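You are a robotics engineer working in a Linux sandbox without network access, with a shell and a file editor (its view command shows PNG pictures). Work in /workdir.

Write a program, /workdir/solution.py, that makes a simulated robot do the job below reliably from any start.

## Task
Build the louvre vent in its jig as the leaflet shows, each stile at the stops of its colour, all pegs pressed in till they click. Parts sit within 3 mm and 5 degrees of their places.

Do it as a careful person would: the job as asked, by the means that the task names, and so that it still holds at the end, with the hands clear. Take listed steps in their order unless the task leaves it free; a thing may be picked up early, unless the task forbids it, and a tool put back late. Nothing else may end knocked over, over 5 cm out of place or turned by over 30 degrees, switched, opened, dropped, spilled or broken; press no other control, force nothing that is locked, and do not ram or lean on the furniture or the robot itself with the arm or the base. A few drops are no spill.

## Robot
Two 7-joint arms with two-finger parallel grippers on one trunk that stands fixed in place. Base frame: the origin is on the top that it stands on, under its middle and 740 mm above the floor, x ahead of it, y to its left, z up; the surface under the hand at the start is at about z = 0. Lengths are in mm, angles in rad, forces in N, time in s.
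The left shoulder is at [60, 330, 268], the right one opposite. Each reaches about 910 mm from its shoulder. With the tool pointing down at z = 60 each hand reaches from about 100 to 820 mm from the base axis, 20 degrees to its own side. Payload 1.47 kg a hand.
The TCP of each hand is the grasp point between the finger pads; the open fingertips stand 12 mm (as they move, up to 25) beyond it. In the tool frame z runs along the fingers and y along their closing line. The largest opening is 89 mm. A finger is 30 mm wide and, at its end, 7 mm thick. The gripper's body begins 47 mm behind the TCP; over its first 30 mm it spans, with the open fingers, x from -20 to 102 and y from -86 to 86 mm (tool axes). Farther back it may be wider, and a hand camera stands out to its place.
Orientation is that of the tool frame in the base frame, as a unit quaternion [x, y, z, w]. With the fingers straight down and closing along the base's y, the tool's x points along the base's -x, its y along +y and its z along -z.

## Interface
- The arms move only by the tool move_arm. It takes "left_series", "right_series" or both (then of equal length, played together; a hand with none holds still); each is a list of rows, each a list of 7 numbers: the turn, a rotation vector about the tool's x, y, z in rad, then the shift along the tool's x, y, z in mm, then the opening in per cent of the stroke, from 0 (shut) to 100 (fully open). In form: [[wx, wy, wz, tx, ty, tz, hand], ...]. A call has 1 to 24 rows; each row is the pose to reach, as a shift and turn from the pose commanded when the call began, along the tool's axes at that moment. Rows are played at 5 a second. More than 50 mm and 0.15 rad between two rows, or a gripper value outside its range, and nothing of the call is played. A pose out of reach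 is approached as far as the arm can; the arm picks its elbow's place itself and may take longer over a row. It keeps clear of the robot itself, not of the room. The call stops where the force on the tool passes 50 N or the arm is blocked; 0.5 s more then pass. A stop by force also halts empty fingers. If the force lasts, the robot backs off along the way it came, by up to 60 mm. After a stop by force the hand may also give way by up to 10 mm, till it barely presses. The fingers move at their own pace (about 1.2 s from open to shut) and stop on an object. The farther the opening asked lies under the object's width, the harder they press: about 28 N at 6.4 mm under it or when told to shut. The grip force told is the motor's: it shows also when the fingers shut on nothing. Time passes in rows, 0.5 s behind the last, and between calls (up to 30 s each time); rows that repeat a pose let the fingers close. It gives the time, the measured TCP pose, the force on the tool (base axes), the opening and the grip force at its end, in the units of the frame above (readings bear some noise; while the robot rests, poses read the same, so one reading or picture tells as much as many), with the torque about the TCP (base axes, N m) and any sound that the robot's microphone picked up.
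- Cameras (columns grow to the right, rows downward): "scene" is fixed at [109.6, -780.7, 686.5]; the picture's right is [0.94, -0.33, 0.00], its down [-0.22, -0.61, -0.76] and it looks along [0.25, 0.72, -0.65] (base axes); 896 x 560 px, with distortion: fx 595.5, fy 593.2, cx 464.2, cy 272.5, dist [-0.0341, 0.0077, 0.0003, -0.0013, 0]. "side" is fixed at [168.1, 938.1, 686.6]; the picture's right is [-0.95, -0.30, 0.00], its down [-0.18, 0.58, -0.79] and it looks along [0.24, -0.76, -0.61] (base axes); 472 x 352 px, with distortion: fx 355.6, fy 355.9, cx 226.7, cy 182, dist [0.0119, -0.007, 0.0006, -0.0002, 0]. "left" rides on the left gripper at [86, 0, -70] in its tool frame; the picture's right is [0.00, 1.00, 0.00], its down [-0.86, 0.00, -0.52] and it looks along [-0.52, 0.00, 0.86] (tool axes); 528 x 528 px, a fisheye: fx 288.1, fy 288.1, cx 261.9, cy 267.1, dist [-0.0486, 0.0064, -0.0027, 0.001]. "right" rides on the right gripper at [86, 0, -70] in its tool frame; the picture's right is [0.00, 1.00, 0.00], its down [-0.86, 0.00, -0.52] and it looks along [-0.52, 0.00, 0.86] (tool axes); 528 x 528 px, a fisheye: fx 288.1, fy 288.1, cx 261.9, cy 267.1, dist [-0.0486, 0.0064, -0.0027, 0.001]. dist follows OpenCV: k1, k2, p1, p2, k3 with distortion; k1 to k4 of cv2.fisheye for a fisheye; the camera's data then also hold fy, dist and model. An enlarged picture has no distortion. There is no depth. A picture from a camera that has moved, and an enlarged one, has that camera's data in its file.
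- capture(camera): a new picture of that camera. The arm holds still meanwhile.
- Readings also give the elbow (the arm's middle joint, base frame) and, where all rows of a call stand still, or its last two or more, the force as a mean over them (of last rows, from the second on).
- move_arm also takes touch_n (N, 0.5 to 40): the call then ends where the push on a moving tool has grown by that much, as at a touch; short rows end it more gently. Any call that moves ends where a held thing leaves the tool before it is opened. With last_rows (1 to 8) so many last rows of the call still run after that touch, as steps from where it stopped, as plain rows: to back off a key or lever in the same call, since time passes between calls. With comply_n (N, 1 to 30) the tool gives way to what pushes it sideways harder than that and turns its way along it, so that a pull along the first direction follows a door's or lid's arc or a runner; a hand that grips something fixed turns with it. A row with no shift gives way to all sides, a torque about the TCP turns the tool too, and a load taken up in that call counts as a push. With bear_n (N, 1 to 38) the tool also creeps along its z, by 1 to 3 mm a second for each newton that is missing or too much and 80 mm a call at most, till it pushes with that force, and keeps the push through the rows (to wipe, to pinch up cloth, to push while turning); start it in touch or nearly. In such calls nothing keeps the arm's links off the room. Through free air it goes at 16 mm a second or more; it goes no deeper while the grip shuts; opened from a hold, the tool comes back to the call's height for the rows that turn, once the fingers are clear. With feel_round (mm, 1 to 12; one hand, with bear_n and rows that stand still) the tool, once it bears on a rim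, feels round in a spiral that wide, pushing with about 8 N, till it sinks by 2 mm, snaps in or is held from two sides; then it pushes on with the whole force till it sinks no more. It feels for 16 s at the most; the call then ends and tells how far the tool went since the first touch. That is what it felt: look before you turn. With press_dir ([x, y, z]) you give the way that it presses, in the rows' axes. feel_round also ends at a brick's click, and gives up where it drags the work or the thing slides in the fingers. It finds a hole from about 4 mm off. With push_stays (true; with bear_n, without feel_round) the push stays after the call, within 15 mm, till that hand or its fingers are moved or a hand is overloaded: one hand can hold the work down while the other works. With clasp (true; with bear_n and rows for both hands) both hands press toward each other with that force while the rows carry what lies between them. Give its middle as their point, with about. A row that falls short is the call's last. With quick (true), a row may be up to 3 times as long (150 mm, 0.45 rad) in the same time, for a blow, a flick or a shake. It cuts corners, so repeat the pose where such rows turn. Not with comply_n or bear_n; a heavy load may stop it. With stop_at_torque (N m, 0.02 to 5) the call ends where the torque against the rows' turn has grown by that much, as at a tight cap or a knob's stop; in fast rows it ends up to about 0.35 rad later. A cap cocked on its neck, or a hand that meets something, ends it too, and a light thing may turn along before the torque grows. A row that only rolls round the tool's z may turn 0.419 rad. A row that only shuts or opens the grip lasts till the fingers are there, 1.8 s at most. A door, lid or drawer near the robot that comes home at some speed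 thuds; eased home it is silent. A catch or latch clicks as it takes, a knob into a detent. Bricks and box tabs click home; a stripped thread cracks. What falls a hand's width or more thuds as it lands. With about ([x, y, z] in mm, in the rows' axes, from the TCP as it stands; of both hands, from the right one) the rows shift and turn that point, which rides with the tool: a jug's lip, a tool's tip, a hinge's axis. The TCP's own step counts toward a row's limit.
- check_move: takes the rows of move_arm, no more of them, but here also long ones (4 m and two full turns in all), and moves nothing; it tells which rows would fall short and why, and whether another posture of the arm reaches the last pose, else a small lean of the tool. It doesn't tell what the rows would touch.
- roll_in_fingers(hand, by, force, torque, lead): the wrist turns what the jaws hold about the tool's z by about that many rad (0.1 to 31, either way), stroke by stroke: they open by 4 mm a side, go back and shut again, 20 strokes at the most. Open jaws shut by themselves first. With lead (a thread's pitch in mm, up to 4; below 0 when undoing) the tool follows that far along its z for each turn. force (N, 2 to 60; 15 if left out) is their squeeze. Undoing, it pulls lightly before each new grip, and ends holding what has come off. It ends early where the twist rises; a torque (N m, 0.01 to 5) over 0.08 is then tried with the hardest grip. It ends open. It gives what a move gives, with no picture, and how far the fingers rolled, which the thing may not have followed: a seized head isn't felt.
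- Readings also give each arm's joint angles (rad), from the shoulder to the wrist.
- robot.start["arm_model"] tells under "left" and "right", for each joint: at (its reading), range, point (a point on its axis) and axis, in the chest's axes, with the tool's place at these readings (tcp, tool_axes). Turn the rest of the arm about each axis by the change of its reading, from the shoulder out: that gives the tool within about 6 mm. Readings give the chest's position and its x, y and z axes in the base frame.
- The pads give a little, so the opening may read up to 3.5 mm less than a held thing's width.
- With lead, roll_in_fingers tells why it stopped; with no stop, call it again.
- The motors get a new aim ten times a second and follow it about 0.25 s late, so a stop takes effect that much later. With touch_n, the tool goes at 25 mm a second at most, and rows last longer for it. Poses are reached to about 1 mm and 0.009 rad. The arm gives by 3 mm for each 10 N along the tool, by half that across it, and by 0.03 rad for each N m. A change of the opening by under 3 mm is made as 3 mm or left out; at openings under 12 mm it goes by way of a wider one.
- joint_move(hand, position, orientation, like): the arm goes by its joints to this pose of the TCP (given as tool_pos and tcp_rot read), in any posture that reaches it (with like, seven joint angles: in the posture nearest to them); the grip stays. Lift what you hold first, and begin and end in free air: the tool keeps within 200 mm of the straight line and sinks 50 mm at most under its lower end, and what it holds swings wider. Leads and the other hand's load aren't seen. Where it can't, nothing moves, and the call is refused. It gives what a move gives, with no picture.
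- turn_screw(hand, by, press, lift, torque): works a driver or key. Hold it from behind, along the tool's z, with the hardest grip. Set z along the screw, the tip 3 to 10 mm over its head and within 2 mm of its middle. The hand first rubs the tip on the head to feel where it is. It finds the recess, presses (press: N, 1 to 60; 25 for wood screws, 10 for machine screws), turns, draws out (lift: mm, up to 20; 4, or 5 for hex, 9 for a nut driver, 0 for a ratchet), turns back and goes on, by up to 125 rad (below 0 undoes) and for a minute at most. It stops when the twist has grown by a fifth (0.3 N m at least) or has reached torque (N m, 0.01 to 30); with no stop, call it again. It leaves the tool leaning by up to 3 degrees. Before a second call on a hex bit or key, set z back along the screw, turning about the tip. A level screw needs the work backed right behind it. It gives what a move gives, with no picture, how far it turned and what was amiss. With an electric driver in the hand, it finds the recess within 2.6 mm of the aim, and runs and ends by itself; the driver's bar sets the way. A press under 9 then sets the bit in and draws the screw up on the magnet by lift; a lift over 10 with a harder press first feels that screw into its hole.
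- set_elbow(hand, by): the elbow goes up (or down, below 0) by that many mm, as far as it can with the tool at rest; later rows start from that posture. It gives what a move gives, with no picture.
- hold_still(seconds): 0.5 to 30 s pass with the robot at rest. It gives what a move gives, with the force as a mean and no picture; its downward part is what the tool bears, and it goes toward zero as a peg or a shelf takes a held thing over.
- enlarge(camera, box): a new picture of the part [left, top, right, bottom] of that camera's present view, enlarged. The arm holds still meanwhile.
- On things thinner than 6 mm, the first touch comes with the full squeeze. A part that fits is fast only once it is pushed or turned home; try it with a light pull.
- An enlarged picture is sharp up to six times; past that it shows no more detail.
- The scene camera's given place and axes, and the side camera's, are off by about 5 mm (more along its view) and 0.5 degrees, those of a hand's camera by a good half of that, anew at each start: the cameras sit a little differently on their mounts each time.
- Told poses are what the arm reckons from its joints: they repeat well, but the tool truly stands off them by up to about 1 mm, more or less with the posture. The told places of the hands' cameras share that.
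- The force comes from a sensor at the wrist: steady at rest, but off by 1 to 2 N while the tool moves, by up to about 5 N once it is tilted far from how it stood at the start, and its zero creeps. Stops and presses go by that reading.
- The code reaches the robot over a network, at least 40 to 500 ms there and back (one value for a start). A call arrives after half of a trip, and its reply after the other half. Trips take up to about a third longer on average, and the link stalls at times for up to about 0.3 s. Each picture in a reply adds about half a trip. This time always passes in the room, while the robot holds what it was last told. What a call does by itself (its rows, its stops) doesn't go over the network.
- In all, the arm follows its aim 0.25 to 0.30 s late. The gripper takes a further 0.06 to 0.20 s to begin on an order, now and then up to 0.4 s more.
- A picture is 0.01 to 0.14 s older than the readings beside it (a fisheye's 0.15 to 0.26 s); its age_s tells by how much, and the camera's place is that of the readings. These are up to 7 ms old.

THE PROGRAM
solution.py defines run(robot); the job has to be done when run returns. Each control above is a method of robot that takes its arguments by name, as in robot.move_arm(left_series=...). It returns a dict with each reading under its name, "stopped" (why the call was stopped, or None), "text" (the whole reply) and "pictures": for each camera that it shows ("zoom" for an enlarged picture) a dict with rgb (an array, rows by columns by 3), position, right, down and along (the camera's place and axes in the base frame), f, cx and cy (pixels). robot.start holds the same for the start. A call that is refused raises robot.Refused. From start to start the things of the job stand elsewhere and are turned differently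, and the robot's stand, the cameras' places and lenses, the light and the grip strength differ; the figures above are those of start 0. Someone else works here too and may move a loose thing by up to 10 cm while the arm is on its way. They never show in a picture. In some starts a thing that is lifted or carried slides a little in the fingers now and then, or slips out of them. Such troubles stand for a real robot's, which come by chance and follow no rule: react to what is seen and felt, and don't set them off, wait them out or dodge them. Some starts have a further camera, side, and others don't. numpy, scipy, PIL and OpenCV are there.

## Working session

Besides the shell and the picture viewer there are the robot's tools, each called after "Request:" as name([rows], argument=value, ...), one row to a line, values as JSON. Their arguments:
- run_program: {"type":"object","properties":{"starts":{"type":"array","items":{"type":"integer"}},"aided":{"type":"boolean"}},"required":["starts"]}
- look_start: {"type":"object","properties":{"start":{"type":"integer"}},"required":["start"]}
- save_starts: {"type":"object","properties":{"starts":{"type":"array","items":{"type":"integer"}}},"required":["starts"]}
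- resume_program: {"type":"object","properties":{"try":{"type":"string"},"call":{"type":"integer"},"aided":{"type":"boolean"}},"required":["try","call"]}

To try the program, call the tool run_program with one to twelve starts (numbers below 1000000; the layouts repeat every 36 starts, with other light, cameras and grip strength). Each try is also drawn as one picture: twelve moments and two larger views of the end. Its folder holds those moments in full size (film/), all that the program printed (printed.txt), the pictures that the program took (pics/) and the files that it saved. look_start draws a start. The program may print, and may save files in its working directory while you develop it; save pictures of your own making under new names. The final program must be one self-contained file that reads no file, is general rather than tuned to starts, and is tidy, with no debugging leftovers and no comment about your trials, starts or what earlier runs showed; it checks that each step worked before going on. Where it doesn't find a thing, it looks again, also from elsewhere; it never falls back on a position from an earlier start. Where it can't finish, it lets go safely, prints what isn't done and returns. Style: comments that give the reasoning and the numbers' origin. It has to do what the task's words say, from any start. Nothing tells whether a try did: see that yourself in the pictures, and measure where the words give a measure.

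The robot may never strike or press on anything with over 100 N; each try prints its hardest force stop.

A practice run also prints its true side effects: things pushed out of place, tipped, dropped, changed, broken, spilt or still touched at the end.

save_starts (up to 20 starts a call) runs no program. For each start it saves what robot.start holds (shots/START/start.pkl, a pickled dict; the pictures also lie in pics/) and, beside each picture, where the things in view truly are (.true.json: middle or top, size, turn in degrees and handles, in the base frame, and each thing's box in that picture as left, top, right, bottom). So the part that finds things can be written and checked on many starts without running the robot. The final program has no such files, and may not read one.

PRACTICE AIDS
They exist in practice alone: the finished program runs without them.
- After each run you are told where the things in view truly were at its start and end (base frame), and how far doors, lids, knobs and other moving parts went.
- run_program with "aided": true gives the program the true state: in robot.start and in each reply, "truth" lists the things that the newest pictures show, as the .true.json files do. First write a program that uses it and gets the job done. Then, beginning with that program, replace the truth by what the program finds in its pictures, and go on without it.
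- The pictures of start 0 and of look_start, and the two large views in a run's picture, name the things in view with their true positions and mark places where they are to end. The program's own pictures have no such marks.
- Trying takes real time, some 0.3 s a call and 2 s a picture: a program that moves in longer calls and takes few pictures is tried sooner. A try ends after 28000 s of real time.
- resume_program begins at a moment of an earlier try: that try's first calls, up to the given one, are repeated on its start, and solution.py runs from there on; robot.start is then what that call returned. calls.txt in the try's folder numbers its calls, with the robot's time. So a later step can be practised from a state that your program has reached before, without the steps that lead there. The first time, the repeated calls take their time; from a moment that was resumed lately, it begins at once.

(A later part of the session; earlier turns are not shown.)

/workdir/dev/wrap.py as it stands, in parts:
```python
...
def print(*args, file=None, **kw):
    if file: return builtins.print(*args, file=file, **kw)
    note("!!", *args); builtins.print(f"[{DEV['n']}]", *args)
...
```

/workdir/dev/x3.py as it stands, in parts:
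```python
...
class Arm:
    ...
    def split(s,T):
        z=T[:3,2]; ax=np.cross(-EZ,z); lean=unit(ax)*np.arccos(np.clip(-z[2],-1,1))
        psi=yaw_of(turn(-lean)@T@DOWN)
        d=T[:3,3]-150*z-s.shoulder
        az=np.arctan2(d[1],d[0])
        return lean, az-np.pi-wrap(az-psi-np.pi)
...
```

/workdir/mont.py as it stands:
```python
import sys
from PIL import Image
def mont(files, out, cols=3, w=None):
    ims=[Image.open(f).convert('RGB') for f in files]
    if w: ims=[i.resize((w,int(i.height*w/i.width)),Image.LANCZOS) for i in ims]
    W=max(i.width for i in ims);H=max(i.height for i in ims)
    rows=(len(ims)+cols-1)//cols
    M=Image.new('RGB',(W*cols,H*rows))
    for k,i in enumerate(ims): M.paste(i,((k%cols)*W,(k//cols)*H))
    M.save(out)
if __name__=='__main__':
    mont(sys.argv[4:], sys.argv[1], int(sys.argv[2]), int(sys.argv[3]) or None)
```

```bash
cd /workdir; ls runs/037_start55/*.pkl | tr '\n' ' '; echo; awk '/button peg/{f=1} f' runs/037_start55/notes.txt | cut -c1-170 | head -150
```

```text
runs/037_start55/lost08_260.pkl runs/037_start55/lost09_315.pkl runs/037_start55/lost09_560.pkl runs/037_start55/lost10_710.pkl runs/037_start55/lost21_1119.pkl runs/037_start55/lost23_1220.pkl runs/037_start55/lost23_1241.pkl runs/037_start55/lost28_1456.pkl runs/037_start55/lost28_1559.pkl runs/037_start55/lost28_1638.pkl runs/037_start55/lost28_1705.pkl runs/037_start55/lost28_1803.pkl runs/037_start55/lost28_1904.pkl runs/037_start55/lost28_2002.pkl runs/037_start55/state00_0.pkl runs/037_start55/state01_0.pkl runs/037_start55/state02_53.pkl runs/037_start55/state03_58.pkl runs/037_start55/state04_109.pkl runs/037_start55/state05_131.pkl runs/037_start55/state06_152.pkl runs/037_start55/state07_189.pkl runs/037_start55/state08_228.pkl runs/037_start55/state09_301.pkl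 runs/037_start55/state10_695.pkl runs/037_start55/state11_857.pkl runs/037_start55/state12_890.pkl runs/037_start55/state13_912.pkl runs/037_start55/state14_934.pkl runs/037_start55/state15_1016.pkl runs/037_start55/state16_1037.pkl runs/037_start55/state17_1062.pkl runs/037_start55/state18_1070.pkl runs/037_start55/state19_1079.pkl runs/037_start55/state20_1088.pkl runs/037_start55/state21_1096.pkl runs/037_start55/state22_1171.pkl runs/037_start55/state23_1196.pkl runs/037_start55/state24_1290.pkl runs/037_start55/state25_1297.pkl runs/037_start55/state26_1378.pkl runs/037_start55/state27_1385.pkl runs/037_start55/state28_1442.pkl runs/037_start55/state29_2142.pkl 
[106] cand button peg [ 58.62 262.27   5.92] 0.77 1.00 1.00
[106] cand button peg [ 14.88 217.38   5.81] 0.81 1.00 1.00
[106] cand button peg [-84.21 259.19   6.17] 0.43 0.71 1.00
[106] cand button peg [ 78.12 506.67   5.94] 0.41 1.00 1.00
[106] cand button peg [148.49 135.84   5.83] 0.62 0.99 1.00
[106] cand button peg [106.7  398.28   5.89] 0.42 0.47 1.00
[107] close [ 13.81 215.44   3.64] 0.74
[108] close [ 57.44 261.26   3.31] 0.80
[108]       true-est close [-1.4  1.6  3.8]
[109] close [147.64 135.35   6.3 ] 0.56
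[109] cand button peg [ 14.51 218.63   8.16] 0.67 1.00 1.00
[109] cand button peg [ 58.79 261.37   8.15] 0.69 1.00 1.00
[109] cand button peg [ 65.02 261.01   8.2 ] 0.44 1.00 1.00
[109] cand button peg [ 55.34 502.75   7.61] 0.44 1.00 1.00
[109] cand button peg [-69.05 263.61   7.52] 0.52 1.00 1.00
[109] cand button peg [107.26 398.45   7.87] 0.54 1.00 1.00
[109] cand button peg [104.57 506.68   8.1 ] 0.46 1.00 1.00
[109] ===== 4 red stile 181s
[111] take <[178.6  -0.  -22.4] [66.1 -0.  45.5]> (np.float64(32.0), np.float64(46.0), np.float64(4.0), 0)
[116] confirm red stile right 0.77 <[-1.3 -0.1 -0.1] [-0.8  0.2 -0.5]>
[116]       true-est take [-0.9  1.   1.4]
[118] confirm red stile right 0.73 <[-0.6  0.1  0.1] [-0.6 -0.4 -0.2]>
[118]       true-est take [-0.4  1.2  1.6]
[124] held 0.74 <[-0.6  0.2 -0.1] [-1.6  1.3  0.2]>
[124] sight 0.71 <[-0. -0. -0.] [-0.5 -0.1 -0.5]>
[124]       true-est held [-1.1  0.3  1.1]
[126] in <[-0.3  0.6  0. ] [-0.3  0.4  0.5]> [-1.3  0.5  6.1]
[131] sight 0.72 <[-0. -0. -0.] [-0.5 -0.2 -0.1]>
[131]       true-est inspect [-1.5  0.6  1.6]
[131] inspect red stile 0.73 <[-0.6  0.2 -0. ] [ 0.  -0.2 -0.5]> 1.03
[131] ===== 5 blue stile 215s
[133] take <[-180.    0.    0.] [ 0.  -0.  42.5]> (np.float64(32.0), np.float64(46.0), np.float64(0.0), 0)
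[137] confirm blue stile right 0.81 <[-0.5 -0.1 -0.1] [-0.6 -0.1 -0.9]>
[137]       true-est take [-0.5  1.3  1.5]
[139] confirm blue stile right 0.81 <[-0.2 -0.1  0. ] [-0.2 -0.2  0. ]>
[139]       true-est take [-0.3  1.5  1.5]
[145] held 0.77 <[-0.   0.2 -0.1] [-1.4  1.3  0.5]>
[145] sight 0.75 <[-0.  -0.   0.1] [-0.6  0.1  0. ]>
[145]       true-est held [-1.3  0.9  0.9]
[147] in <[ 0.   0.1 -0.1] [ 0.   0.7 -0.2]> [-3.7  0.5  6.4]
[152] sight 0.72 <[-0.   0.1 -0. ] [-0.2  0.1 -0.3]>
[152]       true-est inspect [-2.2  1.1  1.3]
[152] inspect blue stile 0.75 <[ 0.2  0.3 -0.1] [0.  0.5 0.1]> 1.03
[152] ===== 6 slat 1 241s
[154] take <[-180.    0.    0.] [-12.    0.   26.8]> (np.float64(8.0), np.float64(16.5), np.float64(0.0), 0)
[159] confirm slat right 0.87 <[ 0.9  0.  -0.1] [-0.8  0.1 -0.3]>
[159]       true-est take [-2.   1.4  1.9]
[161] confirm slat right 0.77 <[0.6 0.  0.1] [0.1 0.2 0.3]>
[161]       true-est take [-2.   1.2  1.6]
[170] depth -1.18 True [ 0.4 -1.2  1.3]
[174] held 0.72 <[ 0.4 -0.  -0. ] [ 0.1 -0.6 -1.2]>
[174] sight 0.74 <[0.1 0.1 0. ] [-0.6 -0.2 -0.8]>
[174]       true-est held [-1.   0.   0.9]
[176] in <[-0.2 -0.  -0. ] [ 0.9  2.1 47. ]> [-0.1 -1.5 -0.6] True
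[185] touch <[ 0.1 -0.1 -0.1] [ 0.7 -0.  -0.8]> [ 0.4 -1.4 -0.3]
[189] sight 0.72 <[-0.3  0.  -0.4] [-0.5 -0.1 -0. ]>
[189]       true-est inspect [-1.6 -1.3  5.3]
[189] inspect slat 0.61 <[1.1 0.2 0.2] [-0.  -1.3 -3.6]> 4.31
[189] ===== 7 slat 2 294s
[191] take <[-180.    0.    0.] [-12.    0.   26.8]> (np.float64(8.0), np.float64(16.5), np.float64(0.0), 0)
[198] confirm slat right 0.84 <[ 0.1  0.  -0.3] [-1.6 -1.6 -1.6]>
[198]       true-est take [-1.2 -2.   2.4]
[200] confirm slat right 0.78 <[-2.1  0.  -0.1] [-0.2 -0.1  0.7]>
[200]       true-est take [-1.1 -1.8  1.7]
[209] depth -1.71 True [ 0.9 -1.4  1.4]
[213] held 0.85 <[ 0.3 -0.  -0.3] [ 0.1 -0.5 -1.4]>
[213] sight 0.70 <[-0.2  0.2 -0. ] [-0.6  0.5 -0.4]>
[213]       true-est held [-1.   0.9  1.9]
[215] in <[ 0.1 -0.1 -0.2] [ 0.5  2.3 46.5]> [ 0.3 -1.1 -0.7] True
[224] touch <[ 0.1 -0.2 -0. ] [ 0.5 -0.6 -0.9]> [-0.4 -1.8  0.7]
[228] sight 0.70 <[-0.1  0.3  0.1] [-1.1  0.9 -0.2]>
[228]       true-est inspect [-0.6  1.6 -1.2]
[228] inspect slat 0.87 <[ 0.9  0.3 -0.1] [-0.8  0.6  3.6]> 4.31
[228] ===== 8 slat 3 348s
[230] take <[  0. 180.   0.] [32.   0.  26.8]> (np.float64(8.0), np.float64(16.5), np.float64(0.6666666666666666), 0)
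[237] confirm slat right 0.88 <[-0.  -0.  -0.3] [ 0.3  1.4 -0.5]>
[237]       true-est take [-2.6 -1.8  1.7]
[239] confirm slat right 0.79 <[-1.5 -0.   0.1] [ 0.3 -0.2  0.3]>
[239]       true-est take [-3.  -1.7  1.4]
[248] depth -0.97 True [ 0.2 -0.8  0.8]
[252] held 0.29 <[-0.5  0.  -0.2] [0.  0.5 0.2]>
[252]       true-est held [2.5 1.  0.8]
[252] !! slat 3: the slat is not in the fingers as it was
[269] confirm rail right 0.79 <[-2.4 -0.1  0.1] [-0.5 -1.8 -0.3]>
[269]       true-est take [-0.6  1.3  1.1]
[269] fallen slat <[90.6 -0.2 -0.2] [  42.7 -221.8    3.1]> 0.91 0.39 True False
[269] fallen slat <[   0.1 -128.   126.1] [  66.1 -221.9    3.3]> 0.56 0.33 True False
[269] fallen slat <[-100.7    0.5    0.4] [  42.  -266.     7.8]> 0.45 0.01 True False
[269] fallen slat <[-50.1  -0.8  -0.5] [  41.8 -224.9   15.4]> 0.29 0.83 True True
[269] fallen slat <[ -4.9   9.6 165.9] [  62.4 -234.4   27.1]> 0.16 0.86 True True
[269] fallen slat <[ 28.8  24.2 169.8] [  40.  -235.5   22.8]> 0.28 0.86 False False
[269] fallen slat <[15.1 -7.4 -1.2] [  43.4 -210.9   27.9]> 0.23 0.79 False True
[269] fallen slat <[ 35.1 -29.9 -87. ] [ 110.  -169.5   61.7]> -0.01 0.30 False True
[269]       true-est fallen [-0.8  1.6  1.7]
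[271] take <[  -0.   127.3 -127.3] [-0. 21.  0.]> (np.float64(44.0), np.float64(56.0), np.float64(0.0), 0)
[274] confirm slat right 0.90 <[ 0.2  0.  -0.2] [ 0.3 -0.3  0. ]>
[274]       true-est take [-0.6  1.6  2. ]
[276] confirm slat right 0.82 <[-0.1  0.   0.4] [ 0.1 -0.  -0.1]>
[276]       true-est take [-0.5  1.7  2.1]
[283] held 0.80 <[ 0.1 -0.2  0.3] [-0.2  0.4 -0.1]>
[283] sight 0.59 <[-0.   0.   0.1] [-0.2 -1.2 -0.3]>
[283]       true-est held [-1.7  2.2  1.1]
[285] in <[-0.3  0.2  0.1] [ 0.3  2.6 46.7]> [-0.9  1.2  0.1] True
[296] touch <[-0.2 -0.1  0.1] [ 0.4 -0.2 -1.2]> [ 0.  -1.4 -0.4]
[301] sight 0.72 <[-0.   0.1 -0. ] [-0.7  0.1 -0.1]>
[301]       true-est inspect [-0.6  0.2  2. ]
[301] inspect slat 0.77 <[ 1.8  0.5 -0.2] [-0.  -0.1 -0.2]> 1.55
[301] ===== 9 slat 4 561s
[303] take <[-180.    0.    0.] [-32.    0.   26.8]> (np.float64(8.0), np.float64(16.5), np.float64(0.6666666666666666), 0)
[310] confirm slat right 0.50 <[0.  0.  2.5] [-7.2 -4.9  1.4]>
[312] confirm slat right 0.33 <[ 4.2 -0.   0. ] [ 2.1  0.6 -0.8]>
[315] !! slat 4: the slat was not gripped
[323] fallen slat <[-37.8  14.  169.9] [-22.3 618.   28.8]> 0.31 0.37 False False
[323] fallen slat <[-32.    6.  173.4] [-26.1 619.7   4.4]> 0.47 0.29 False False
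[323] fallen slat <[-16.6 -24.5 175.8] [-28.2 668.7  38.7]> 0.40 0.09 True True
[323] fallen slat <[  1.8  -3.5 174.1] [-27.2 641.2  32.3]> 0.27 0.40 False False
[323] fallen slat <[114.2   0.8  -0.1] [-47.3 653.    2.1]> 0.34 0.09 False False
[323] fallen slat <[ -4.  139.  104.5] [  6.  696.2  -6.6]> 0.49 0.09 False False
[323] fallen slat <[ -3.9 139.2 104.5] [  6.1 696.2  -6.6]> 0.49 0.09 False False
[323] fallen slat <[114.1   1.   -0.2] [-47.3 653.    2.3]> 0.34 0.08 False False
[327] fallen slat <[  -0.1 -131.2 -122.9] [-44.6 630.8   5.3]> 0.65 0.18 True False
[327] fallen slat <[  -0.2 -131.2 -122.9] [-44.6 630.8   5.3]> 0.65 0.18 True False
[327] fallen slat <[  6.4   6.1 179.7] [-27.7 606.7  32.5]> 0.54 0.34 False True
[327] fallen slat <[  6.5   3.  179.7] [-43.3 616.7  52.6]> 0.29 0.27 False True
[327] fallen slat <[  6.4   6.1 179.7] [-27.7 606.7  32.4]> 0.54 0.34 False True
[327] fallen slat <[ -11.2 -109.8 -129.9] [  6.8 695.7  19.4]> 0.35 0.18 False True
[327] fallen slat <[-32.6  -2.  170. ] [-42.8 635.   20.1]> 0.30 0.25 False False
[327] fallen slat <[  25.    -5.9 -177.6] [-28.  607.9  49.5]> 0.44 0.22 False True
[331] fallen slat <[ 11.2 -11.7  -1.5] [ -0.3 743.9  63.4]> 0.18 0.31 False True
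[331] fallen slat <[136.   -5.2   7.4] [  4.4 748.1 -10.7]> 0.34 0.00 False False
[331] fallen slat <[-12.5   7.9 174.4] [  0.8 731.4  36.3]> 0.31 0.41 True True
[331] fallen slat <[115.7  -3.6   3.1] [  2.7 649.6   8. ]> 0.40 0.08 False False
[331] fallen slat <[  -6.5 -110.5 -134.9] [  0.7 732.1  35.2]> 0.31 0.08 False True
[331] fallen slat <[88.4 -3.4  4.7] [-45.1 674.1  13.5]> 0.42 0.06 True True
[331] fallen slat <[88.4 -3.4  4.7] [-45.1 674.1  13.5]> 0.42 0.06 True True
[331] fallen slat <[-12.5   7.9 174.4] [  0.8 731.4  36.4]> 0.31 0.41 True True
[335] fallen slat <[  6.8 147.5 -96.4] [-22.4 626.   33.8]> 0.33 0.08 False True
[335] fallen slat <[-15.1 -20.1 176.6] [-22.4 607.   27.5]> 0.42 0.11 False True
[335] fallen slat <[101.4   0.    0.2] [  1.8 632.2  13. ]> 0.51 0.08 False True
[335] fallen slat <[101.4   0.    0.2] [  1.8 632.2  13. ]> 0.51 0.08 False True
[335] fallen slat <[101.4   0.    0.2] [  1.8 632.2  13. ]> 0.51 0.08 False True
[335] fallen slat <[42.7 -0.3 -2.3] [  6.9 -48.2  48. ]> 0.02 0.00 False False
[335] fallen slat <[  12.6  116.5 -131.5] [-17.7 622.3  32.6]> 0.30 0.08 False True
[335] fallen slat <[-20.4  -2.2   0.5] [-18.4 610.5  25.3]> 0.45 0.24 True False
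[339] fallen slat <[  -1.9   19.5 -178.5] [  4.5 606.4  30. ]> 0.51 0.02 False False
[339] fallen slat <[ -6.3 -19.3 178.3] [  6.7 608.6  22.7]> 0.52 0.02 False False
[339] fallen slat <[   9.   141.3 -103.6] [-28.1 629.2  22.5]> 0.60 0.04 True True
[339] fallen slat <[107.3  10.5  -7.9] [  3.5 629.6  21.3]> 0.58 0.05 False True
[339] fallen slat <[  -2.1  -91.6 -153.3] [-65.4 718.3 -11. ]> -0.03 0.03 False False
[339] fallen slat <[-7.7  9.4  3.3] [  5.3 614.6  38.4]> 0.31 0.12 True True
```

```bash
cd /workdir; awk '/===== 23/{f=1} f' runs/037_start55/notes.txt | grep -v "fallen\|cand\|close" | cut -c1-150 | awk -F'[][]' '$2<1460' | head -170
```

```text
[1196] ===== 23 button peg 2766s
[1198] take <[ 12.7 100.7 -15.4] [-20.8   6.7  35.7]> (np.float64(16.0), np.float64(21.0), 3.4, 2)
[1202] confirm button peg right 0.57 <[-14.3   0.8   2.3] [-0.6  3.8 -1.3]>
[1204] confirm button peg right 0.65 <[-1.2 -0.   0. ] [ 0.5 -0.2  0.3]>
[1214] take <[  0.3 150.3  -0.1] [-17.5   0.1  47.2]> (np.float64(16.0), np.float64(26.0), 0.0, 0)
[1218] confirm button peg right 0.70 <[-3.7  1.1  0.6] [ 1.6  0.5 -2.3]>
[1220] !! button peg: the button peg did not come between the fingers
[1226] confirm button peg right 0.69 <[-0.3 -0.9  0. ] [ 1.4 -0.6  4.2]>
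[1227] confirm button peg right 0.72 <[1.4 0.1 0. ] [-0.7 -2.6  1.3]>
[1227]       true-est take [-4.5  2.6  2.9]
[1230] take <[ -0.6 149.9   0.2] [-17.7  -0.1  47.1]> (np.float64(16.0), np.float64(21.0), 1.0, 0)
[1234] confirm button peg right 0.64 <[-0.1  0.9  0.8] [-1.9  3.3 -4.2]>
[1236] !! button peg: the button peg did not come between the fingers
[1252] confirm button peg right 0.38 <[-1.6 -0.9  0. ] [-0.1  0.1  0.3]>
[1252]       true-est take [-4.2  2.   2.4]
[1253] confirm button peg right 0.78 <[-0.2  1.4 -0. ] [ 1.5 -0.9 -2. ]>
[1257] take <[ -0.5 141.2   0.2] [-19.3  -0.1  44.9]> (np.float64(16.0), np.float64(26.0), np.float64(1.4677966374404332), 0)
[1261] confirm button peg right 0.69 <[-0.3 -0.1 -0. ] [1.2 1.2 0.4]>
[1263] confirm button peg right 0.61 <[-0.   0.7 -0. ] [-1.4 -0.2  0.2]>
[1269] held 0.74 <[0.1 0.  0. ] [-1.6  0.8 -2.7]>
[1269] sight 0.52 <[0.1 0.1 0.1] [-0.3 -1.2 -0.6]>
[1269] holder 0.69 <[-0.   0.  -0.3] [-0.   0.3  0.2]>
[1271] in 18.47 <[-0.  -0.1  0.1] [  0.4   0.2 -12.7]> [-1.   0.  -0.2]
[1274] in 18.47 <[-0.  -0.1  0.1] [ -0.1  -0.2 -12.6]> [-0.7  0.  -0.5]
[1277] in 18.47 <[-0.1 -0.2 -0.5] [  0.6  -0.  -13. ]> [-0.5  0.1 -1. ]
[1280] in 18.47 <[-0.  -0.1  0.1] [  0.5  -0.3 -12.9]> [-0.9  0.1 -0.9]
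[1283] in 18.47 <[ 0.  -0.2 -0. ] [  0.6   0.2 -13. ]> [-1.  -0.1 -0.7]
[1286] in 18.47 <[ 0.1 -0.2  0.1] [ -0.1   0.2 -17.1]> [-1.3 -0.2 -0.2]
[1290] ===== 24 button peg 2960s
[1295] touch <[-0.3  0.1  0.1] [ 0.1 -0.3 -9.9]> [1.2 1.3 1.4]
[1296] press <[-0.1 -0.4  0.2] [-2.2  1.9  0.1]> [ 1.6  0.7 11.3] 1
[1297] ===== 25 button peg 2980s
[1299] take <[-138.8   -0.2 -114.4] [-17.   -0.1  34.7]> (np.float64(16.0), np.float64(26.0), 0.0, 2)
[1303] confirm button peg right 0.73 <[ 0.1  0.3 -0. ] [ 0.4 -0.9 -0.7]>
[1303]       true-est take [-2.   1.8  1.8]
[1305] confirm button peg right 0.60 <[-0.6 -0.5  0. ] [-0.4 -0.3  0.8]>
[1305]       true-est take [-2.4  1.3  1. ]
[1314] take <[ -0.2 149.7   0.1] [-17.7  -0.1  47. ]> (np.float64(16.0), np.float64(26.0), 0.0, 0)
[1319] confirm button peg right 0.71 <[-1.   0.7  0.5] [1.5 1.1 0.2]>
[1319]       true-est take [-2.8 -0.2  2.3]
[1321] confirm button peg right 0.62 <[ 0.   0.8 -0. ] [-0.4 -0.   0.5]>
[1321]       true-est take [-3.2  0.1  2.1]
[1327] held 0.79 <[-2.9 -0.3 -0. ] [-2.  -0.9 -2.1]>
[1327] sight 0.43 <[-0.3  0.1  0.4] [-0.8 -1.7 -1.4]>
[1327] holder 0.58 <[-0.1  0.   0.5] [-0.1 -0.6 -0.1]>
[1327]       true-est held [0.  1.2 0.7]
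[1329] in 20.68 <[-0.1 -0.  -0. ] [ -0.6  -0.6 -12.1]> [-0.3  0.6 -1. ]
[1332] in 20.68 <[-0.1 -0.2 -0. ] [  0.9   0.1 -12.2]> [-0.5  0.7 -1. ]
[1335] in 20.68 <[-0.  -0.2  0. ] [ -0.6  -0.  -12.5]> [0.3 0.4 0.5]
[1338] in 20.68 <[-0.1 -0.2 -0. ] [ -0.3   0.3 -12.4]> [-0.3  0.9 -0.4]
[1341] in 20.68 <[ 0.3  0.1 -0. ] [ -0.8   0.3 -12.5]> [-0.4  0.9 -0.1]
[1344] in 20.68 <[-0.4  0.2  0. ] [ -0.6   0.3 -12.3]> [-0.3  0.8 -0.2]
[1347] in 20.68 <[0.3 0.1 0.1] [ -0.2  -0.  -12.4]> [ 0.   0.7 -0.5]
[1350] in 20.68 <[-0.1 -0.3 -0. ] [  0.3  -0.3 -12.1]> [-0.2  0.7 -0.4]
[1353] in 20.68 <[-0.3 -0.3 -0.1] [  0.5  -0.4 -12.5]> [-0.4  0.7 -0.3]
[1356] in 20.68 <[-0.4 -0.1  0. ] [  0.1  -0.6 -12.7]> [-0.5  0.8  0. ]
[1359] in 20.68 <[ 0.  -0.  -0.1] [ -0.2  -0.8 -12.8]> [-0.5  1.3 -0.3]
[1362] in 20.68 <[ 0.1 -0.  -0.1] [  0.4   0.6 -12.8]> [-0.5  0.7 -0.4]
[1365] in 20.68 <[-0.  -0.2  0. ] [  0.2  -0.8 -13.1]> [-0.9  1.1  0.6]
[1368] in 20.68 <[ 0.   0.1 -0.1] [  0.3   1.  -12.7]> [-0.7  0.7  0.2]
[1372] held 0.79 <[ 1.3 -7.5  0. ] [4.2 0.6 0.4]>
[1372] sight 0.50 <[ 0.3  0.3 -0.6] [-3.5 -2.2 -1.2]>
[1372] holder 0.58 <[-0.  -0.  -0.3] [-1.7  0.1 -0.2]>
[1372]       true-est held [0.6 1.5 1.8]
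[1374] in 23.24 <[-0.1 -0.3  0.1] [ -0.8  -0.7 -18.2]> [0.2 2.3 3.7]
[1378]       true-est freed [-2.8  0.3 -0.4]
[1378] ===== 26 button peg 3245s
[1383] touch <[-0.3 -0.3 -0.1] [-0.1 -0.  -6.3]> [1.4 1.1 0.4]
[1384] press <[ 0.2 -0.2 -0.1] [ 0.4 -1.2  0.7]> [-1.8  2.3 23.3] 1
[1385] ===== 27 button peg 3266s
[1387] take <[  0.1 148.9  -0. ] [-18.    0.   46.7]> (np.float64(16.0), np.float64(26.0), 0.0, 0)
[1391] confirm button peg right 0.71 <[ 0.3 -0.1  0. ] [-0.2  1.4  0.4]>
[1393] confirm button peg right 0.65 <[0.  0.5 0. ] [-0.6 -0.5  0.5]>
[1400] held 0.74 <[-2.3  0.  -0. ] [-1.7 -1.6 -2.6]>
[1400] sight 0.36 <[-0.1  0.1  0.2] [-0.5 -1.1  1.3]>
[1400] holder 0.57 <[-0.   0.  -0.2] [-1.1  4.5  0. ]>
[1402] in 20.08 <[-0.2 -0.1 -0.1] [ 0.7 -0.2 -3.3]> [ 0.2  0.3 -0.2]
[1405] in 20.08 <[ 0.1  0.4 -0.1] [-1.1 -0.2 -3.3]> [-0.1  0.7 -0.6]
[1408] in 20.08 <[-0.2 -0.1  0.4] [-0.2  0.3 -3.5]> [-0.2  0.8 -0.5]
[1411] in 20.08 <[ 0.3 -0.2 -0. ] [ 0.   0.7 -3.7]> [ 0.2  0.8 -0.8]
[1414] in 20.08 <[-0.2 -0.1 -0.1] [ 0.1  0.4 -3.6]> [ 0.1  0.5 -0.8]
[1417] in 20.08 <[-0.  -0.1 -0.1] [ 0.1  0.3 -4.4]> [ 0.   0.6 -0.9]
[1420] in 20.08 <[ 0.2  0.3 -0.1] [-0.5 -0.3 -4.7]> [ 0.3  0.3 -0.6]
[1423] in 20.08 <[-0.1 -0.1  0.3] [ 0.2 -0.6 -5. ]> [-0.2  0.4 -0.9]
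[1426] in 20.08 <[-0.  -0.1 -0.1] [-0.3  0.2 -5.8]> [ 0.4  0.5 -0.7]
[1429] in 20.08 <[-0.  -0.1 -0.1] [-0.2 -0.7 -6.4]> [ 0.4  0.4 -1.1]
[1432] in 20.08 <[0.1 0.3 0.3] [-0.7 -0.1 -7.3]> [ 0.2  0.4 -0.7]
[1435] in 20.08 <[-0.1  0.  -0.2] [-0.1 -0.1 -9. ]> [ 0.1  0.3 -1. ]
[1438] in 20.08 <[ 0.1 -0.4 -0. ] [  1.4   0.9 -19.9]> [-2.  -0.1  1.5]
[1442] ===== 28 button peg 3371s
[1447] touch <[-0.1 -0.1 -0.2] [-1.1  0.2 -2.9]> [0.7 1.4 0.3]
[1448] press <[-0.3 -1.2 -0.2] [ 0.4  0.7 -0.4]> [ 4.2  2.2 20.8] 0
[1449] press <[-1.1 -3.3  0.4] [-0.1  0.6  0.5]> [ 6.8  2.8 30.9] 0
[1450] press <[-1.7 -5.8  0.2] [-1.   0.4  1.1]> [10.5  1.3 35.2] 0
[1451] !! button peg: the button peg did not click
[1453] take <[  0.  165.7   0. ] [-6.2  0.  55.3]> (np.float64(16.0), np.float64(26.0), 2.0, 0)
[1456] confirm button peg right 0.10 <[0.6 1.8 0. ] [ 0.7  0.7 -0.3]>
[1456] !! button peg: the button peg is not where it was seen
```

```bash
cd /workdir; cat dev/tr.py; python3 dev/tr.py 037_start55 bead 1190 1460 | cut -c1-160 | head -40; cat dev/p4.py
```

```text
import sys,ast
run,name=sys.argv[1:3]; lo,hi=(int(a) for a in sys.argv[3:5]) if len(sys.argv)>3 else (0,10**6)
last=[]
for l in open(f'/workdir/runs/{run}/truth.txt'):
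    n,rest=l.split(' ',1)
    cur=[tuple(round(float(v)) for v in c) for k,c in eval(rest.replace('np.float64','')) if name in k]
    new=[c for c in cur if all(max(abs(a-b) for a,b in zip(c,o))>1 for o in last)]
    if new and lo<=int(n)<=hi: print(n,new)
    last=(last+new)[-12:]
1190 [(407, -336, 62)]
1191 [(408, -336, 58)]
1192 [(224, -335, 58)]
1273 [(410, -336, 58)]
1281 [(409, -334, 58)]
1334 [(406, -335, 58)]
1340 [(404, -335, 58)]
1346 [(402, -335, 58)]
1365 [(221, -337, 58)]
1432 [(218, -335, 58)]
1435 [(215, -334, 58)]
1438 [(210, -332, 62)]
1439 [(209, -331, 60)]
1440 [(210, -331, 58)]
1448 [(207, -330, 58)]
1451 [(144, -330, 6)]
from off import *
for kind in ('button','corner'):
  print(kind); tot=one=0
  for d in sorted(glob.glob('/workdir/runs/03[3-9]_start*')):
    L=[l for l in open(d+'/notes.txt').read().splitlines() if 'true-est' not in l]; step=''
    for i,l in enumerate(L):
        if '=====' in l: step=l
        if '] holder' in l and kind in step:
            dabs=[]
            for x in L[i+1:]:
                if '] in ' not in x: break
                dabs.append(round(-p6(x[x.index('<'):])[2,3],1))
            g=lambda x:p6(x[x.index('<'):])[:3,3].round(1)
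            tot+=1; one+=len(dabs)==1
            if len(dabs)>(2 if kind=='button' and dabs[0]>5 else 1): print(d[-11:].replace('_start',' '),step.split()[2],'held',g(L[i-2]),'sight',L[i-1].split()[2],g(L[i-1]),'hold',l.split()[2],g(l)[:2],' '.join(map(str,dabs)))
  print(tot,one)
```

```bash
cd /workdir; python3 mont.py /tmp/m.png 3 520 runs/037_start55/o1269_held.jpg runs/037_start55/o1327_held.jpg runs/037_start55/o1372_held.jpg runs/037_start55/o1378_freed.jpg runs/037_start55/o1400_held.jpg runs/037_start55/o1442_freed.jpg
```

```text
(no output)
```

View /tmp/m.png

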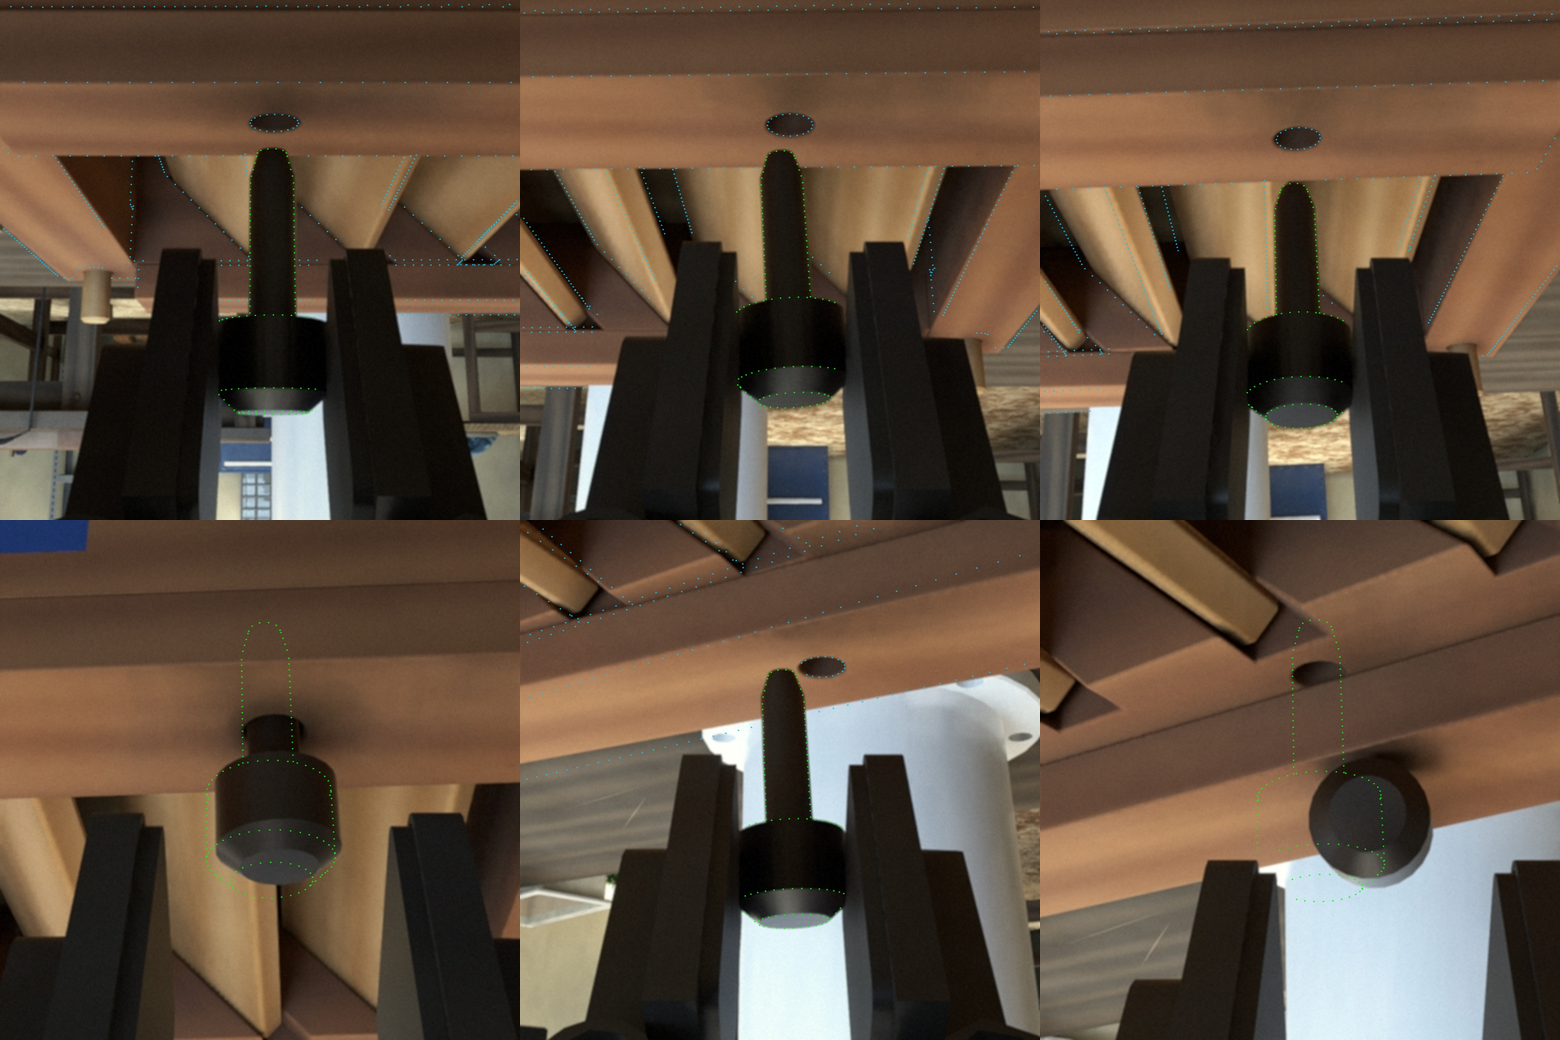

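```bash
cd /workdir; for n in jig stile rail; do echo $n; python3 dev/tr.py 037_start55 $n 1 1460 | cut -c1-160 | tail -8; done; tail -1 runs/037_start55/truth.txt | sed 's/np.float64//g' | cut -c1-900; grep -n "^1[34][0-9][0-9] " runs/037_start55/truth.txt | sed 's/np.float64//g' | awk 'NR%12==1' | python3 -c "
import sys
for l in sys.stdin:
    n,rest=l.split(':',1)[1].split(' ',1)
    print(n,[(k[:12],[round(x) for x in c]) for k,c in eval(rest) if 'bead' in k or 'jig' in k or 'stile' in k])"
```

```text
jig
stile
123 [(226, -333, 54)]
125 [(224, -335, 46)]
126 [(224, -335, 32)]
141 [(331, -600, 56)]
143 [(382, -422, 118)]
144 [(408, -334, 54)]
146 [(406, -336, 46)]
147 [(407, -335, 32)]
rail
904 [(314, -217, 73)]
906 [(314, -217, 65)]
907 [(316, -218, 32)]
969 [(316, -453, 36)]
989 [(318, -453, 55)]
993 [(317, -453, 49)]
994 [(317, -452, 51)]
1088 [(314, -219, 32)]
2149 [('red-marked stile', [224.0, -335.0, 32.0]), ('lapped rail', [315.0, -452.0, 32.0]), ('cover bead', [405.0, -336.0, 58.0]), ('blue-marked stile', [406.0, -336.0, 32.0]), ('lapped rail', [315.0, -218.0, 32.0]), ('cover bead', [144.0, -330.0, 6.0]), ('louvre slat', [315.0, -336.0, 33.0]), ('louvre slat', [314.0, -408.0, 33.0]), ('louvre slat', [315.0, -300.0, 33.0]), ('louvre slat', [314.0, -372.0, 33.0]), ('louvre slat', [316.0, -264.0, 33.0]), ('corner peg', [406.0, -219.0, 43.0]), ('button peg', [406.0, -390.0, 57.0]), ('corner peg', [224.0, -218.0, 43.0]), ('button peg', [177.0, -350.0, 18.0]), ('corner peg', [406.0, -453.0, 43.0])]
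1300 [('red-marked s', [224, -336, 32]), ('cover bead', [407, -335, 58]), ('blue-marked ', [406, -335, 32]), ('cover bead', [224, -335, 58])]
1312 [('red-marked s', [224, -336, 32]), ('cover bead', [407, -335, 58]), ('blue-marked ', [406, -335, 32]), ('cover bead', [224, -335, 58])]
1324 [('red-marked s', [224, -336, 32]), ('cover bead', [407, -335, 58]), ('blue-marked ', [406, -335, 32]), ('cover bead', [224, -335, 58])]
1336 [('red-marked s', [224, -336, 32]), ('cover bead', [405, -335, 58]), ('blue-marked ', [406, -335, 32]), ('cover bead', [224, -335, 58])]
1348 [('red-marked s', [224, -336, 32]), ('cover bead', [402, -335, 58]), ('blue-marked ', [406, -335, 32]), ('cover bead', [224, -335, 58])]
1360 [('red-marked s', [224, -336, 32]), ('cover bead', [405, -336, 59]), ('blue-marked ', [406, -336, 32]), ('cover bead', [224, -335, 58])]
1372 [('red-marked s', [224, -336, 32]), ('cover bead', [406, -336, 58]), ('blue-marked ', [406, -336, 32]), ('cover bead', [221, -337, 58])]
1384 [('red-marked s', [224, -336, 32]), ('cover bead', [407, -336, 58]), ('blue-marked ', [406, -336, 32]), ('cover bead', [221, -337, 58])]
1396 [('red-marked s', [224, -336, 32]), ('cover bead', [406, -336, 58]), ('blue-marked ', [406, -336, 32]), ('cover bead', [221, -337, 58])]
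1408 [('red-marked s', [224, -336, 32]), ('cover bead', [406, -336, 58]), ('blue-marked ', [406, -336, 32]), ('cover bead', [221, -337, 58])]
1420 [('red-marked s', [224, -336, 32]), ('cover bead', [406, -336, 58]), ('blue-marked ', [406, -336, 32]), ('cover bead', [221, -337, 58])]
1432 [('red-marked s', [224, -336, 32]), ('cover bead', [406, -336, 58]), ('blue-marked ', [406, -336, 32]), ('cover bead', [218, -335, 58])]
1444 [('red-marked s', [224, -335, 32]), ('cover bead', [406, -336, 58]), ('blue-marked ', [406, -336, 32]), ('cover bead', [210, -331, 58])]
1456 [('red-marked s', [224, -336, 32]), ('cover bead', [405, -336, 58]), ('blue-marked ', [406, -336, 32]), ('cover bead', [144, -330, 6])]
1468 [('red-marked s', [224, -336, 32]), ('cover bead', [405, -336, 58]), ('blue-marked ', [406, -336, 32]), ('cover bead', [144, -330, 6])]
1480 [('red-marked s', [224, -336, 32]), ('cover bead', [405, -336, 58]), ('blue-marked ', [406, -336, 32]), ('cover bead', [144, -330, 6])]
1492 [('red-marked s', [224, -336, 32]), ('cover bead', [405, -336, 58]), ('blue-marked ', [406, -336, 32]), ('cover bead', [144, -330, 6])]
```

```bash
cd /workdir/dev; python3 p4.py | cut -c1-210
```

```text
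button
033 37 23 held [ 0.2 -0.2  0.6] sight 0.76 [-0.1 -0.3  0.6] hold 0.77 [0. 0.] 12.2 12.1 16.3
033 39 23 held [-0.7  0.2  0.6] sight 0.72 [ 0.  -1.   0.5] hold 0.72 [0.1 0.1] 12.4 12.1 14.5
033 40 24 held [-1.2 -0.1  1.5] sight 0.63 [-0.9  0.3 -0.3] hold 0.77 [0.2 0.1] -2.5 -2.4 -2.2 -2.2 -2.1 -2.0 -2.0 -1.8 -1.8 -1.4
033 49 23 held [0.3 0.6 0. ] sight 0.61 [-0.8 -0.8 -0.3] hold 0.67 [-0.3 -0.3] 12.1 11.8 16.8
033 49 24 held [ 1.  -0.1 -0.6] sight 0.73 [0.1 1.3 0.3] hold 0.75 [0. 0.] 12.6 12.7 16.9
035 37 23 held [ 0.5  0.6 -0.6] sight 0.76 [-0.2 -0.2  0.5] hold 0.78 [0. 0.] 12.1 12.0 17.0
035 37 27 held [-0.2  0.3  0.9] sight 0.53 [ 0.5 -0.4  0. ] hold 0.77 [-0.2  0. ] 12.1 11.4 11.7 11.9 16.3
036 40 23 held [-0.1 -0.1 -0.7] sight 0.69 [-0.1 -0.3  0.2] hold 0.72 [0. 0.] 12.5 12.1 12.4 16.7
037 38 29 held [ 0.3 -0.6  0.2] sight 0.61 [ 0.7  1.8 -0.6] hold 0.72 [-0.3  0. ] 11.5 11.3 15.9
037 42 23 held [ 1.1  0.  -0.9] sight 0.69 [-0.5 -0.8  0.4] hold 0.64 [ 0.1 -0.1] 12.7 12.3 17.0
037 50 25 held [ 0.2  0.1 -0.1] sight 0.45 [ 1.1 -0.2 -1.8] hold 0.46 [-0.9  0.1] -2.2 -2.0 -2.1 -2.1 -1.9 -2.2 -1.8 10.1 10.1 10.1 10.3 14.3
037 51 25 held [ 0.  -0.5 -0.3] sight 0.65 [0.6 1.2 0.1] hold 0.74 [ 0.  -0.1] 12.9 12.8 17.6
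037 53 23 held [ 1.4 -0.1 -1.3] sight 0.67 [ 2.5 -0.6  0.6] hold 0.76 [ 0.  -0.1] 1.4 1.2 13.4 13.3 17.7
037 53 25 held [ 1.1  0.  -0.8] sight 0.67 [-0.6 -0.7  0.5] hold 0.65 [0.1 0. ] 1.0 0.5 18.0
037 55 23 held [-1.6  0.8 -2.7] sight 0.52 [-0.3 -1.2 -0.6] hold 0.69 [0.  0.3] 12.7 12.6 13.0 12.9 13.0 17.1
037 55 25 held [-2.  -0.9 -2.1] sight 0.43 [-0.8 -1.7 -1.4] hold 0.58 [-0.1 -0.6] 12.1 12.2 12.5 12.4 12.5 12.3 12.4 12.1 12.5 12.7 12.8 12.8 13.1 12.7
037 55 27 held [-1.7 -1.6 -2.6] sight 0.36 [-0.5 -1.1  1.3] hold 0.57 [-1.1  4.5] 3.3 3.3 3.5 3.7 3.6 4.4 4.7 5.0 5.8 6.4 7.3 9.0 19.9
037 55 28 held [-1.5 -0.1 -1.9] sight 0.32 [-0.9 -0.8 -0.1] hold 0.20 [-0.8  0.1] 13.3 13.5 19.3
92 69
corner
033 37 14 held [ 1.   2.6 -2.1] sight 0.64 [-0.7 -0.1 -0.1] hold 0.82 [ 0.  -0.2] 3.3 3.3 3.6 18.9 17.9 24.3
033 40 16 held [ 1.2  2.6 -1.4] sight 0.59 [-0.6  0.2 -1.3] hold 0.80 [-0.1  0. ] 21.9 19.9 28.2
037 46 13 held [0.9 1.4 0.4] sight 0.56 [-1.5  1.1 -2.3] hold 0.73 [0.6 0. ] -3.2 17.1 21.3 24.1
037 47 14 held [ 0.1  2.6 -2.2] sight 0.62 [-0.3 -1.   0.4] hold 0.72 [0.  0.2] 18.6 18.7 22.8
037 47 15 held [0.7 0.  1.6] sight 0.73 [-0.4 -1.5 -1. ] hold 0.77 [-0.1  0. ] 21.1 18.6 20.2 19.5 24.6
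037 50 15 held [-0.5 11.9  1. ] sight 0.53 [-1.7  0.7 -0.8] hold 0.73 [1.1 0. ] -1.4 -1.5 -1.3 -1.5 -1.4 -0.9 -1.3 -1.4 -0.9 -0.6
037 50 15 held [-0.6 12.2 -1.9] sight 0.51 [-1.4 -0.1 -0.6] hold 0.70 [ 1.  -0.6] 3.2 3.3 4.0 3.6 4.0 29.1
037 55 14 held [ 0.6  2.7 -2.7] sight 0.63 [-1.  -0.8 -1.2] hold 0.76 [0.2 0.3] 4.7 4.8 5.2
037 55 14 held [-0.8  6.3  1.3] sight 0.64 [-0.6 -0.9 -1.5] hold 0.73 [0.1 0.3] 4.6 18.7 18.4 19.8 19.4 20.5 20.5 20.0 20.6
037 55 14 held [0.2 3.9 0.2] sight 0.47 [-0.8 -0.8 -0.2] hold 0.37 [0.3 1.1] -0.9 -1.9 -1.6 -4.0 22.0 21.9 25.2
037 55 16 held [-2.1  1.   1.8] sight 0.57 [ 0.  -0.8  0.8] hold 0.65 [0.  0.1] 3.8 3.7 22.8
87 76
```

```bash
cd /workdir; grep -h "calib " runs/037_start5[0345]/notes.txt runs/037_start47/notes.txt runs/03[3-6]_start{47,55,91,83,11,19}/notes.txt 2>/dev/null | grep -v ===== | cut -c1-200; for r in 037_start55 037_start47 037_start50; do echo $r; grep -A3 "confirm \(red stile\|blue stile\|rail\|cover bead\|bead\)" runs/$r/notes.txt | grep "true-est take" | awk '{$1="";print}' | tr '\n' ';' | sed 's/ true-est take//g' | cut -c1-400; echo; done
```

```text
[35] calib left 6 [-2.09 -1.49  4.8 ] [ 0.03  1.52 -0.02] [1.03 0.01 7.3 ] [ 0.45 -0.51  0.28] <[22.3 50.  33.6] [0.5 1.4 0.8]>
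[77] calib right 6 [-0.35  0.36 -4.01] [-1.77  1.13  0.68] [0.72 0.42 4.13] [ 1.13 -2.05  0.04] <[35.4 41.9 34.7] [0.4 0.6 0.6]>
[35] calib left 6 [0.8  3.96 3.84] [ 0.19  0.95 -5.68] [ 0.71 -0.12  0.99] [ 2.1  -0.98  0.37] <[15.3 44.3 38.7] [0.5 0.4 0.6]>
[77] calib right 6 [ 1.86 -4.95 -2.1 ] [-0.44  0.79  0.99] [-1.59 -0.26 -1.61] [ 0.73 -2.48 -0.62] <[26.4 28.8 29.4] [1.  0.1 1. ]>
[35] calib left 6 [-4.54 -2.85  0.15] [-2.65  0.32  2.49] [2.06 2.45 4.61] [ 4.85 -0.57 -0.33] <[30.3 17.6 25.4] [0.8 1.  0.4]>
[76] calib right 6 [-2.41 -0.5   1.87] [-1.41  3.56  0.35] [ 1.15 -0.3  -2.27] [ 3.9  -1.9  -0.03] <[30.9 48.5 20.7] [1.1 0.8 1.3]>
[53] calib right 6 [ 4.32 -6.37  2.16] [-0.32 -0.71  3.02] [-0.58 -0.8  -1.79] [ 4.31 -0.05 -0.99] <[43.1 35.5 68.5] [0.3 1.3 0.6]>
[54] calib right 6 [-3.39  0.23  2.46] [ 0.62  3.97 -1.33] [ 2.24  0.74 -2.04] [ 3.49  0.25 -0.36] <[44.6 69.6 59.8] [0.8 1.  0.8]>
037_start55
 [-0.9 1. 1.4]; [-0.4 1.2 1.6]; [-0.5 1.3 1.5]; [-0.3 1.5 1.5]; [-0.6 1.3 1.1]; [-0.7 0.8 1.1]; [-0.5 1.3 1.6]; [-0.6 1. 1.1]; [-0.2 1.2 1.6]; [-1. 0.7 0.7]; [-0.5 0.7 1.7]; [-4. 0.8 0.7]; [-2.9 0.6 1.3]; [-1.2 0.6 1.5]; [-1.5 0.7 1.2]; [-3.1 0.8 1.4]; [-2.2 0.8 1.6];

037_start47
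 [-1.5 -0.2 0.8]; [-0.6 -0.2 0.9]; [-1.6 -0.8 0.9]; [-1.3 -0.1 0.8]; [-2. -0.7 0.7]; [-1.9 -0.6 1. ]; [-1.1 -0.2 0.7]; [-0.8 0.1 1. ]; [-0.7 -0.7 1. ]; [-1.2 -0.7 0.5]; [-0.8 0.4 0.5]; [-0.6 0.3 0.8];

037_start50
 [-1.3 0.1 0.4]; [-1.3 0. 0.3]; [-1. -0.6 0.6]; [-0.9 -0.3 0.4]; [-0.4 1.4 0.4]; [ 1.4 -9.4 0. ]; [-0.2 0.7 -0.9]; [-0.5 0.8 -0.5]; [-0.6 0.8 -0.3]; [-0. 1.4 -0.9]; [-0.7 1.7 0.2]; [-0.7 1.5 0.3]; [-1. 1.6 -0.9]; [-0.7 1.7 0.2]; [-1.2 1.8 -0.5]; [-0.9 2. 0.3]; [-1.5 2. -0.3]; [-1.1 2.3 0.1]; [-0.8 1.8 0.4]; [-1. 1.6 0.4]; [ 1.7 -0.3 -0.2]; [ 1.3 -0.3 -0.4]; [ 1.4 -1. -0.4]; [ 1.6 -0.9 -0.1];
```

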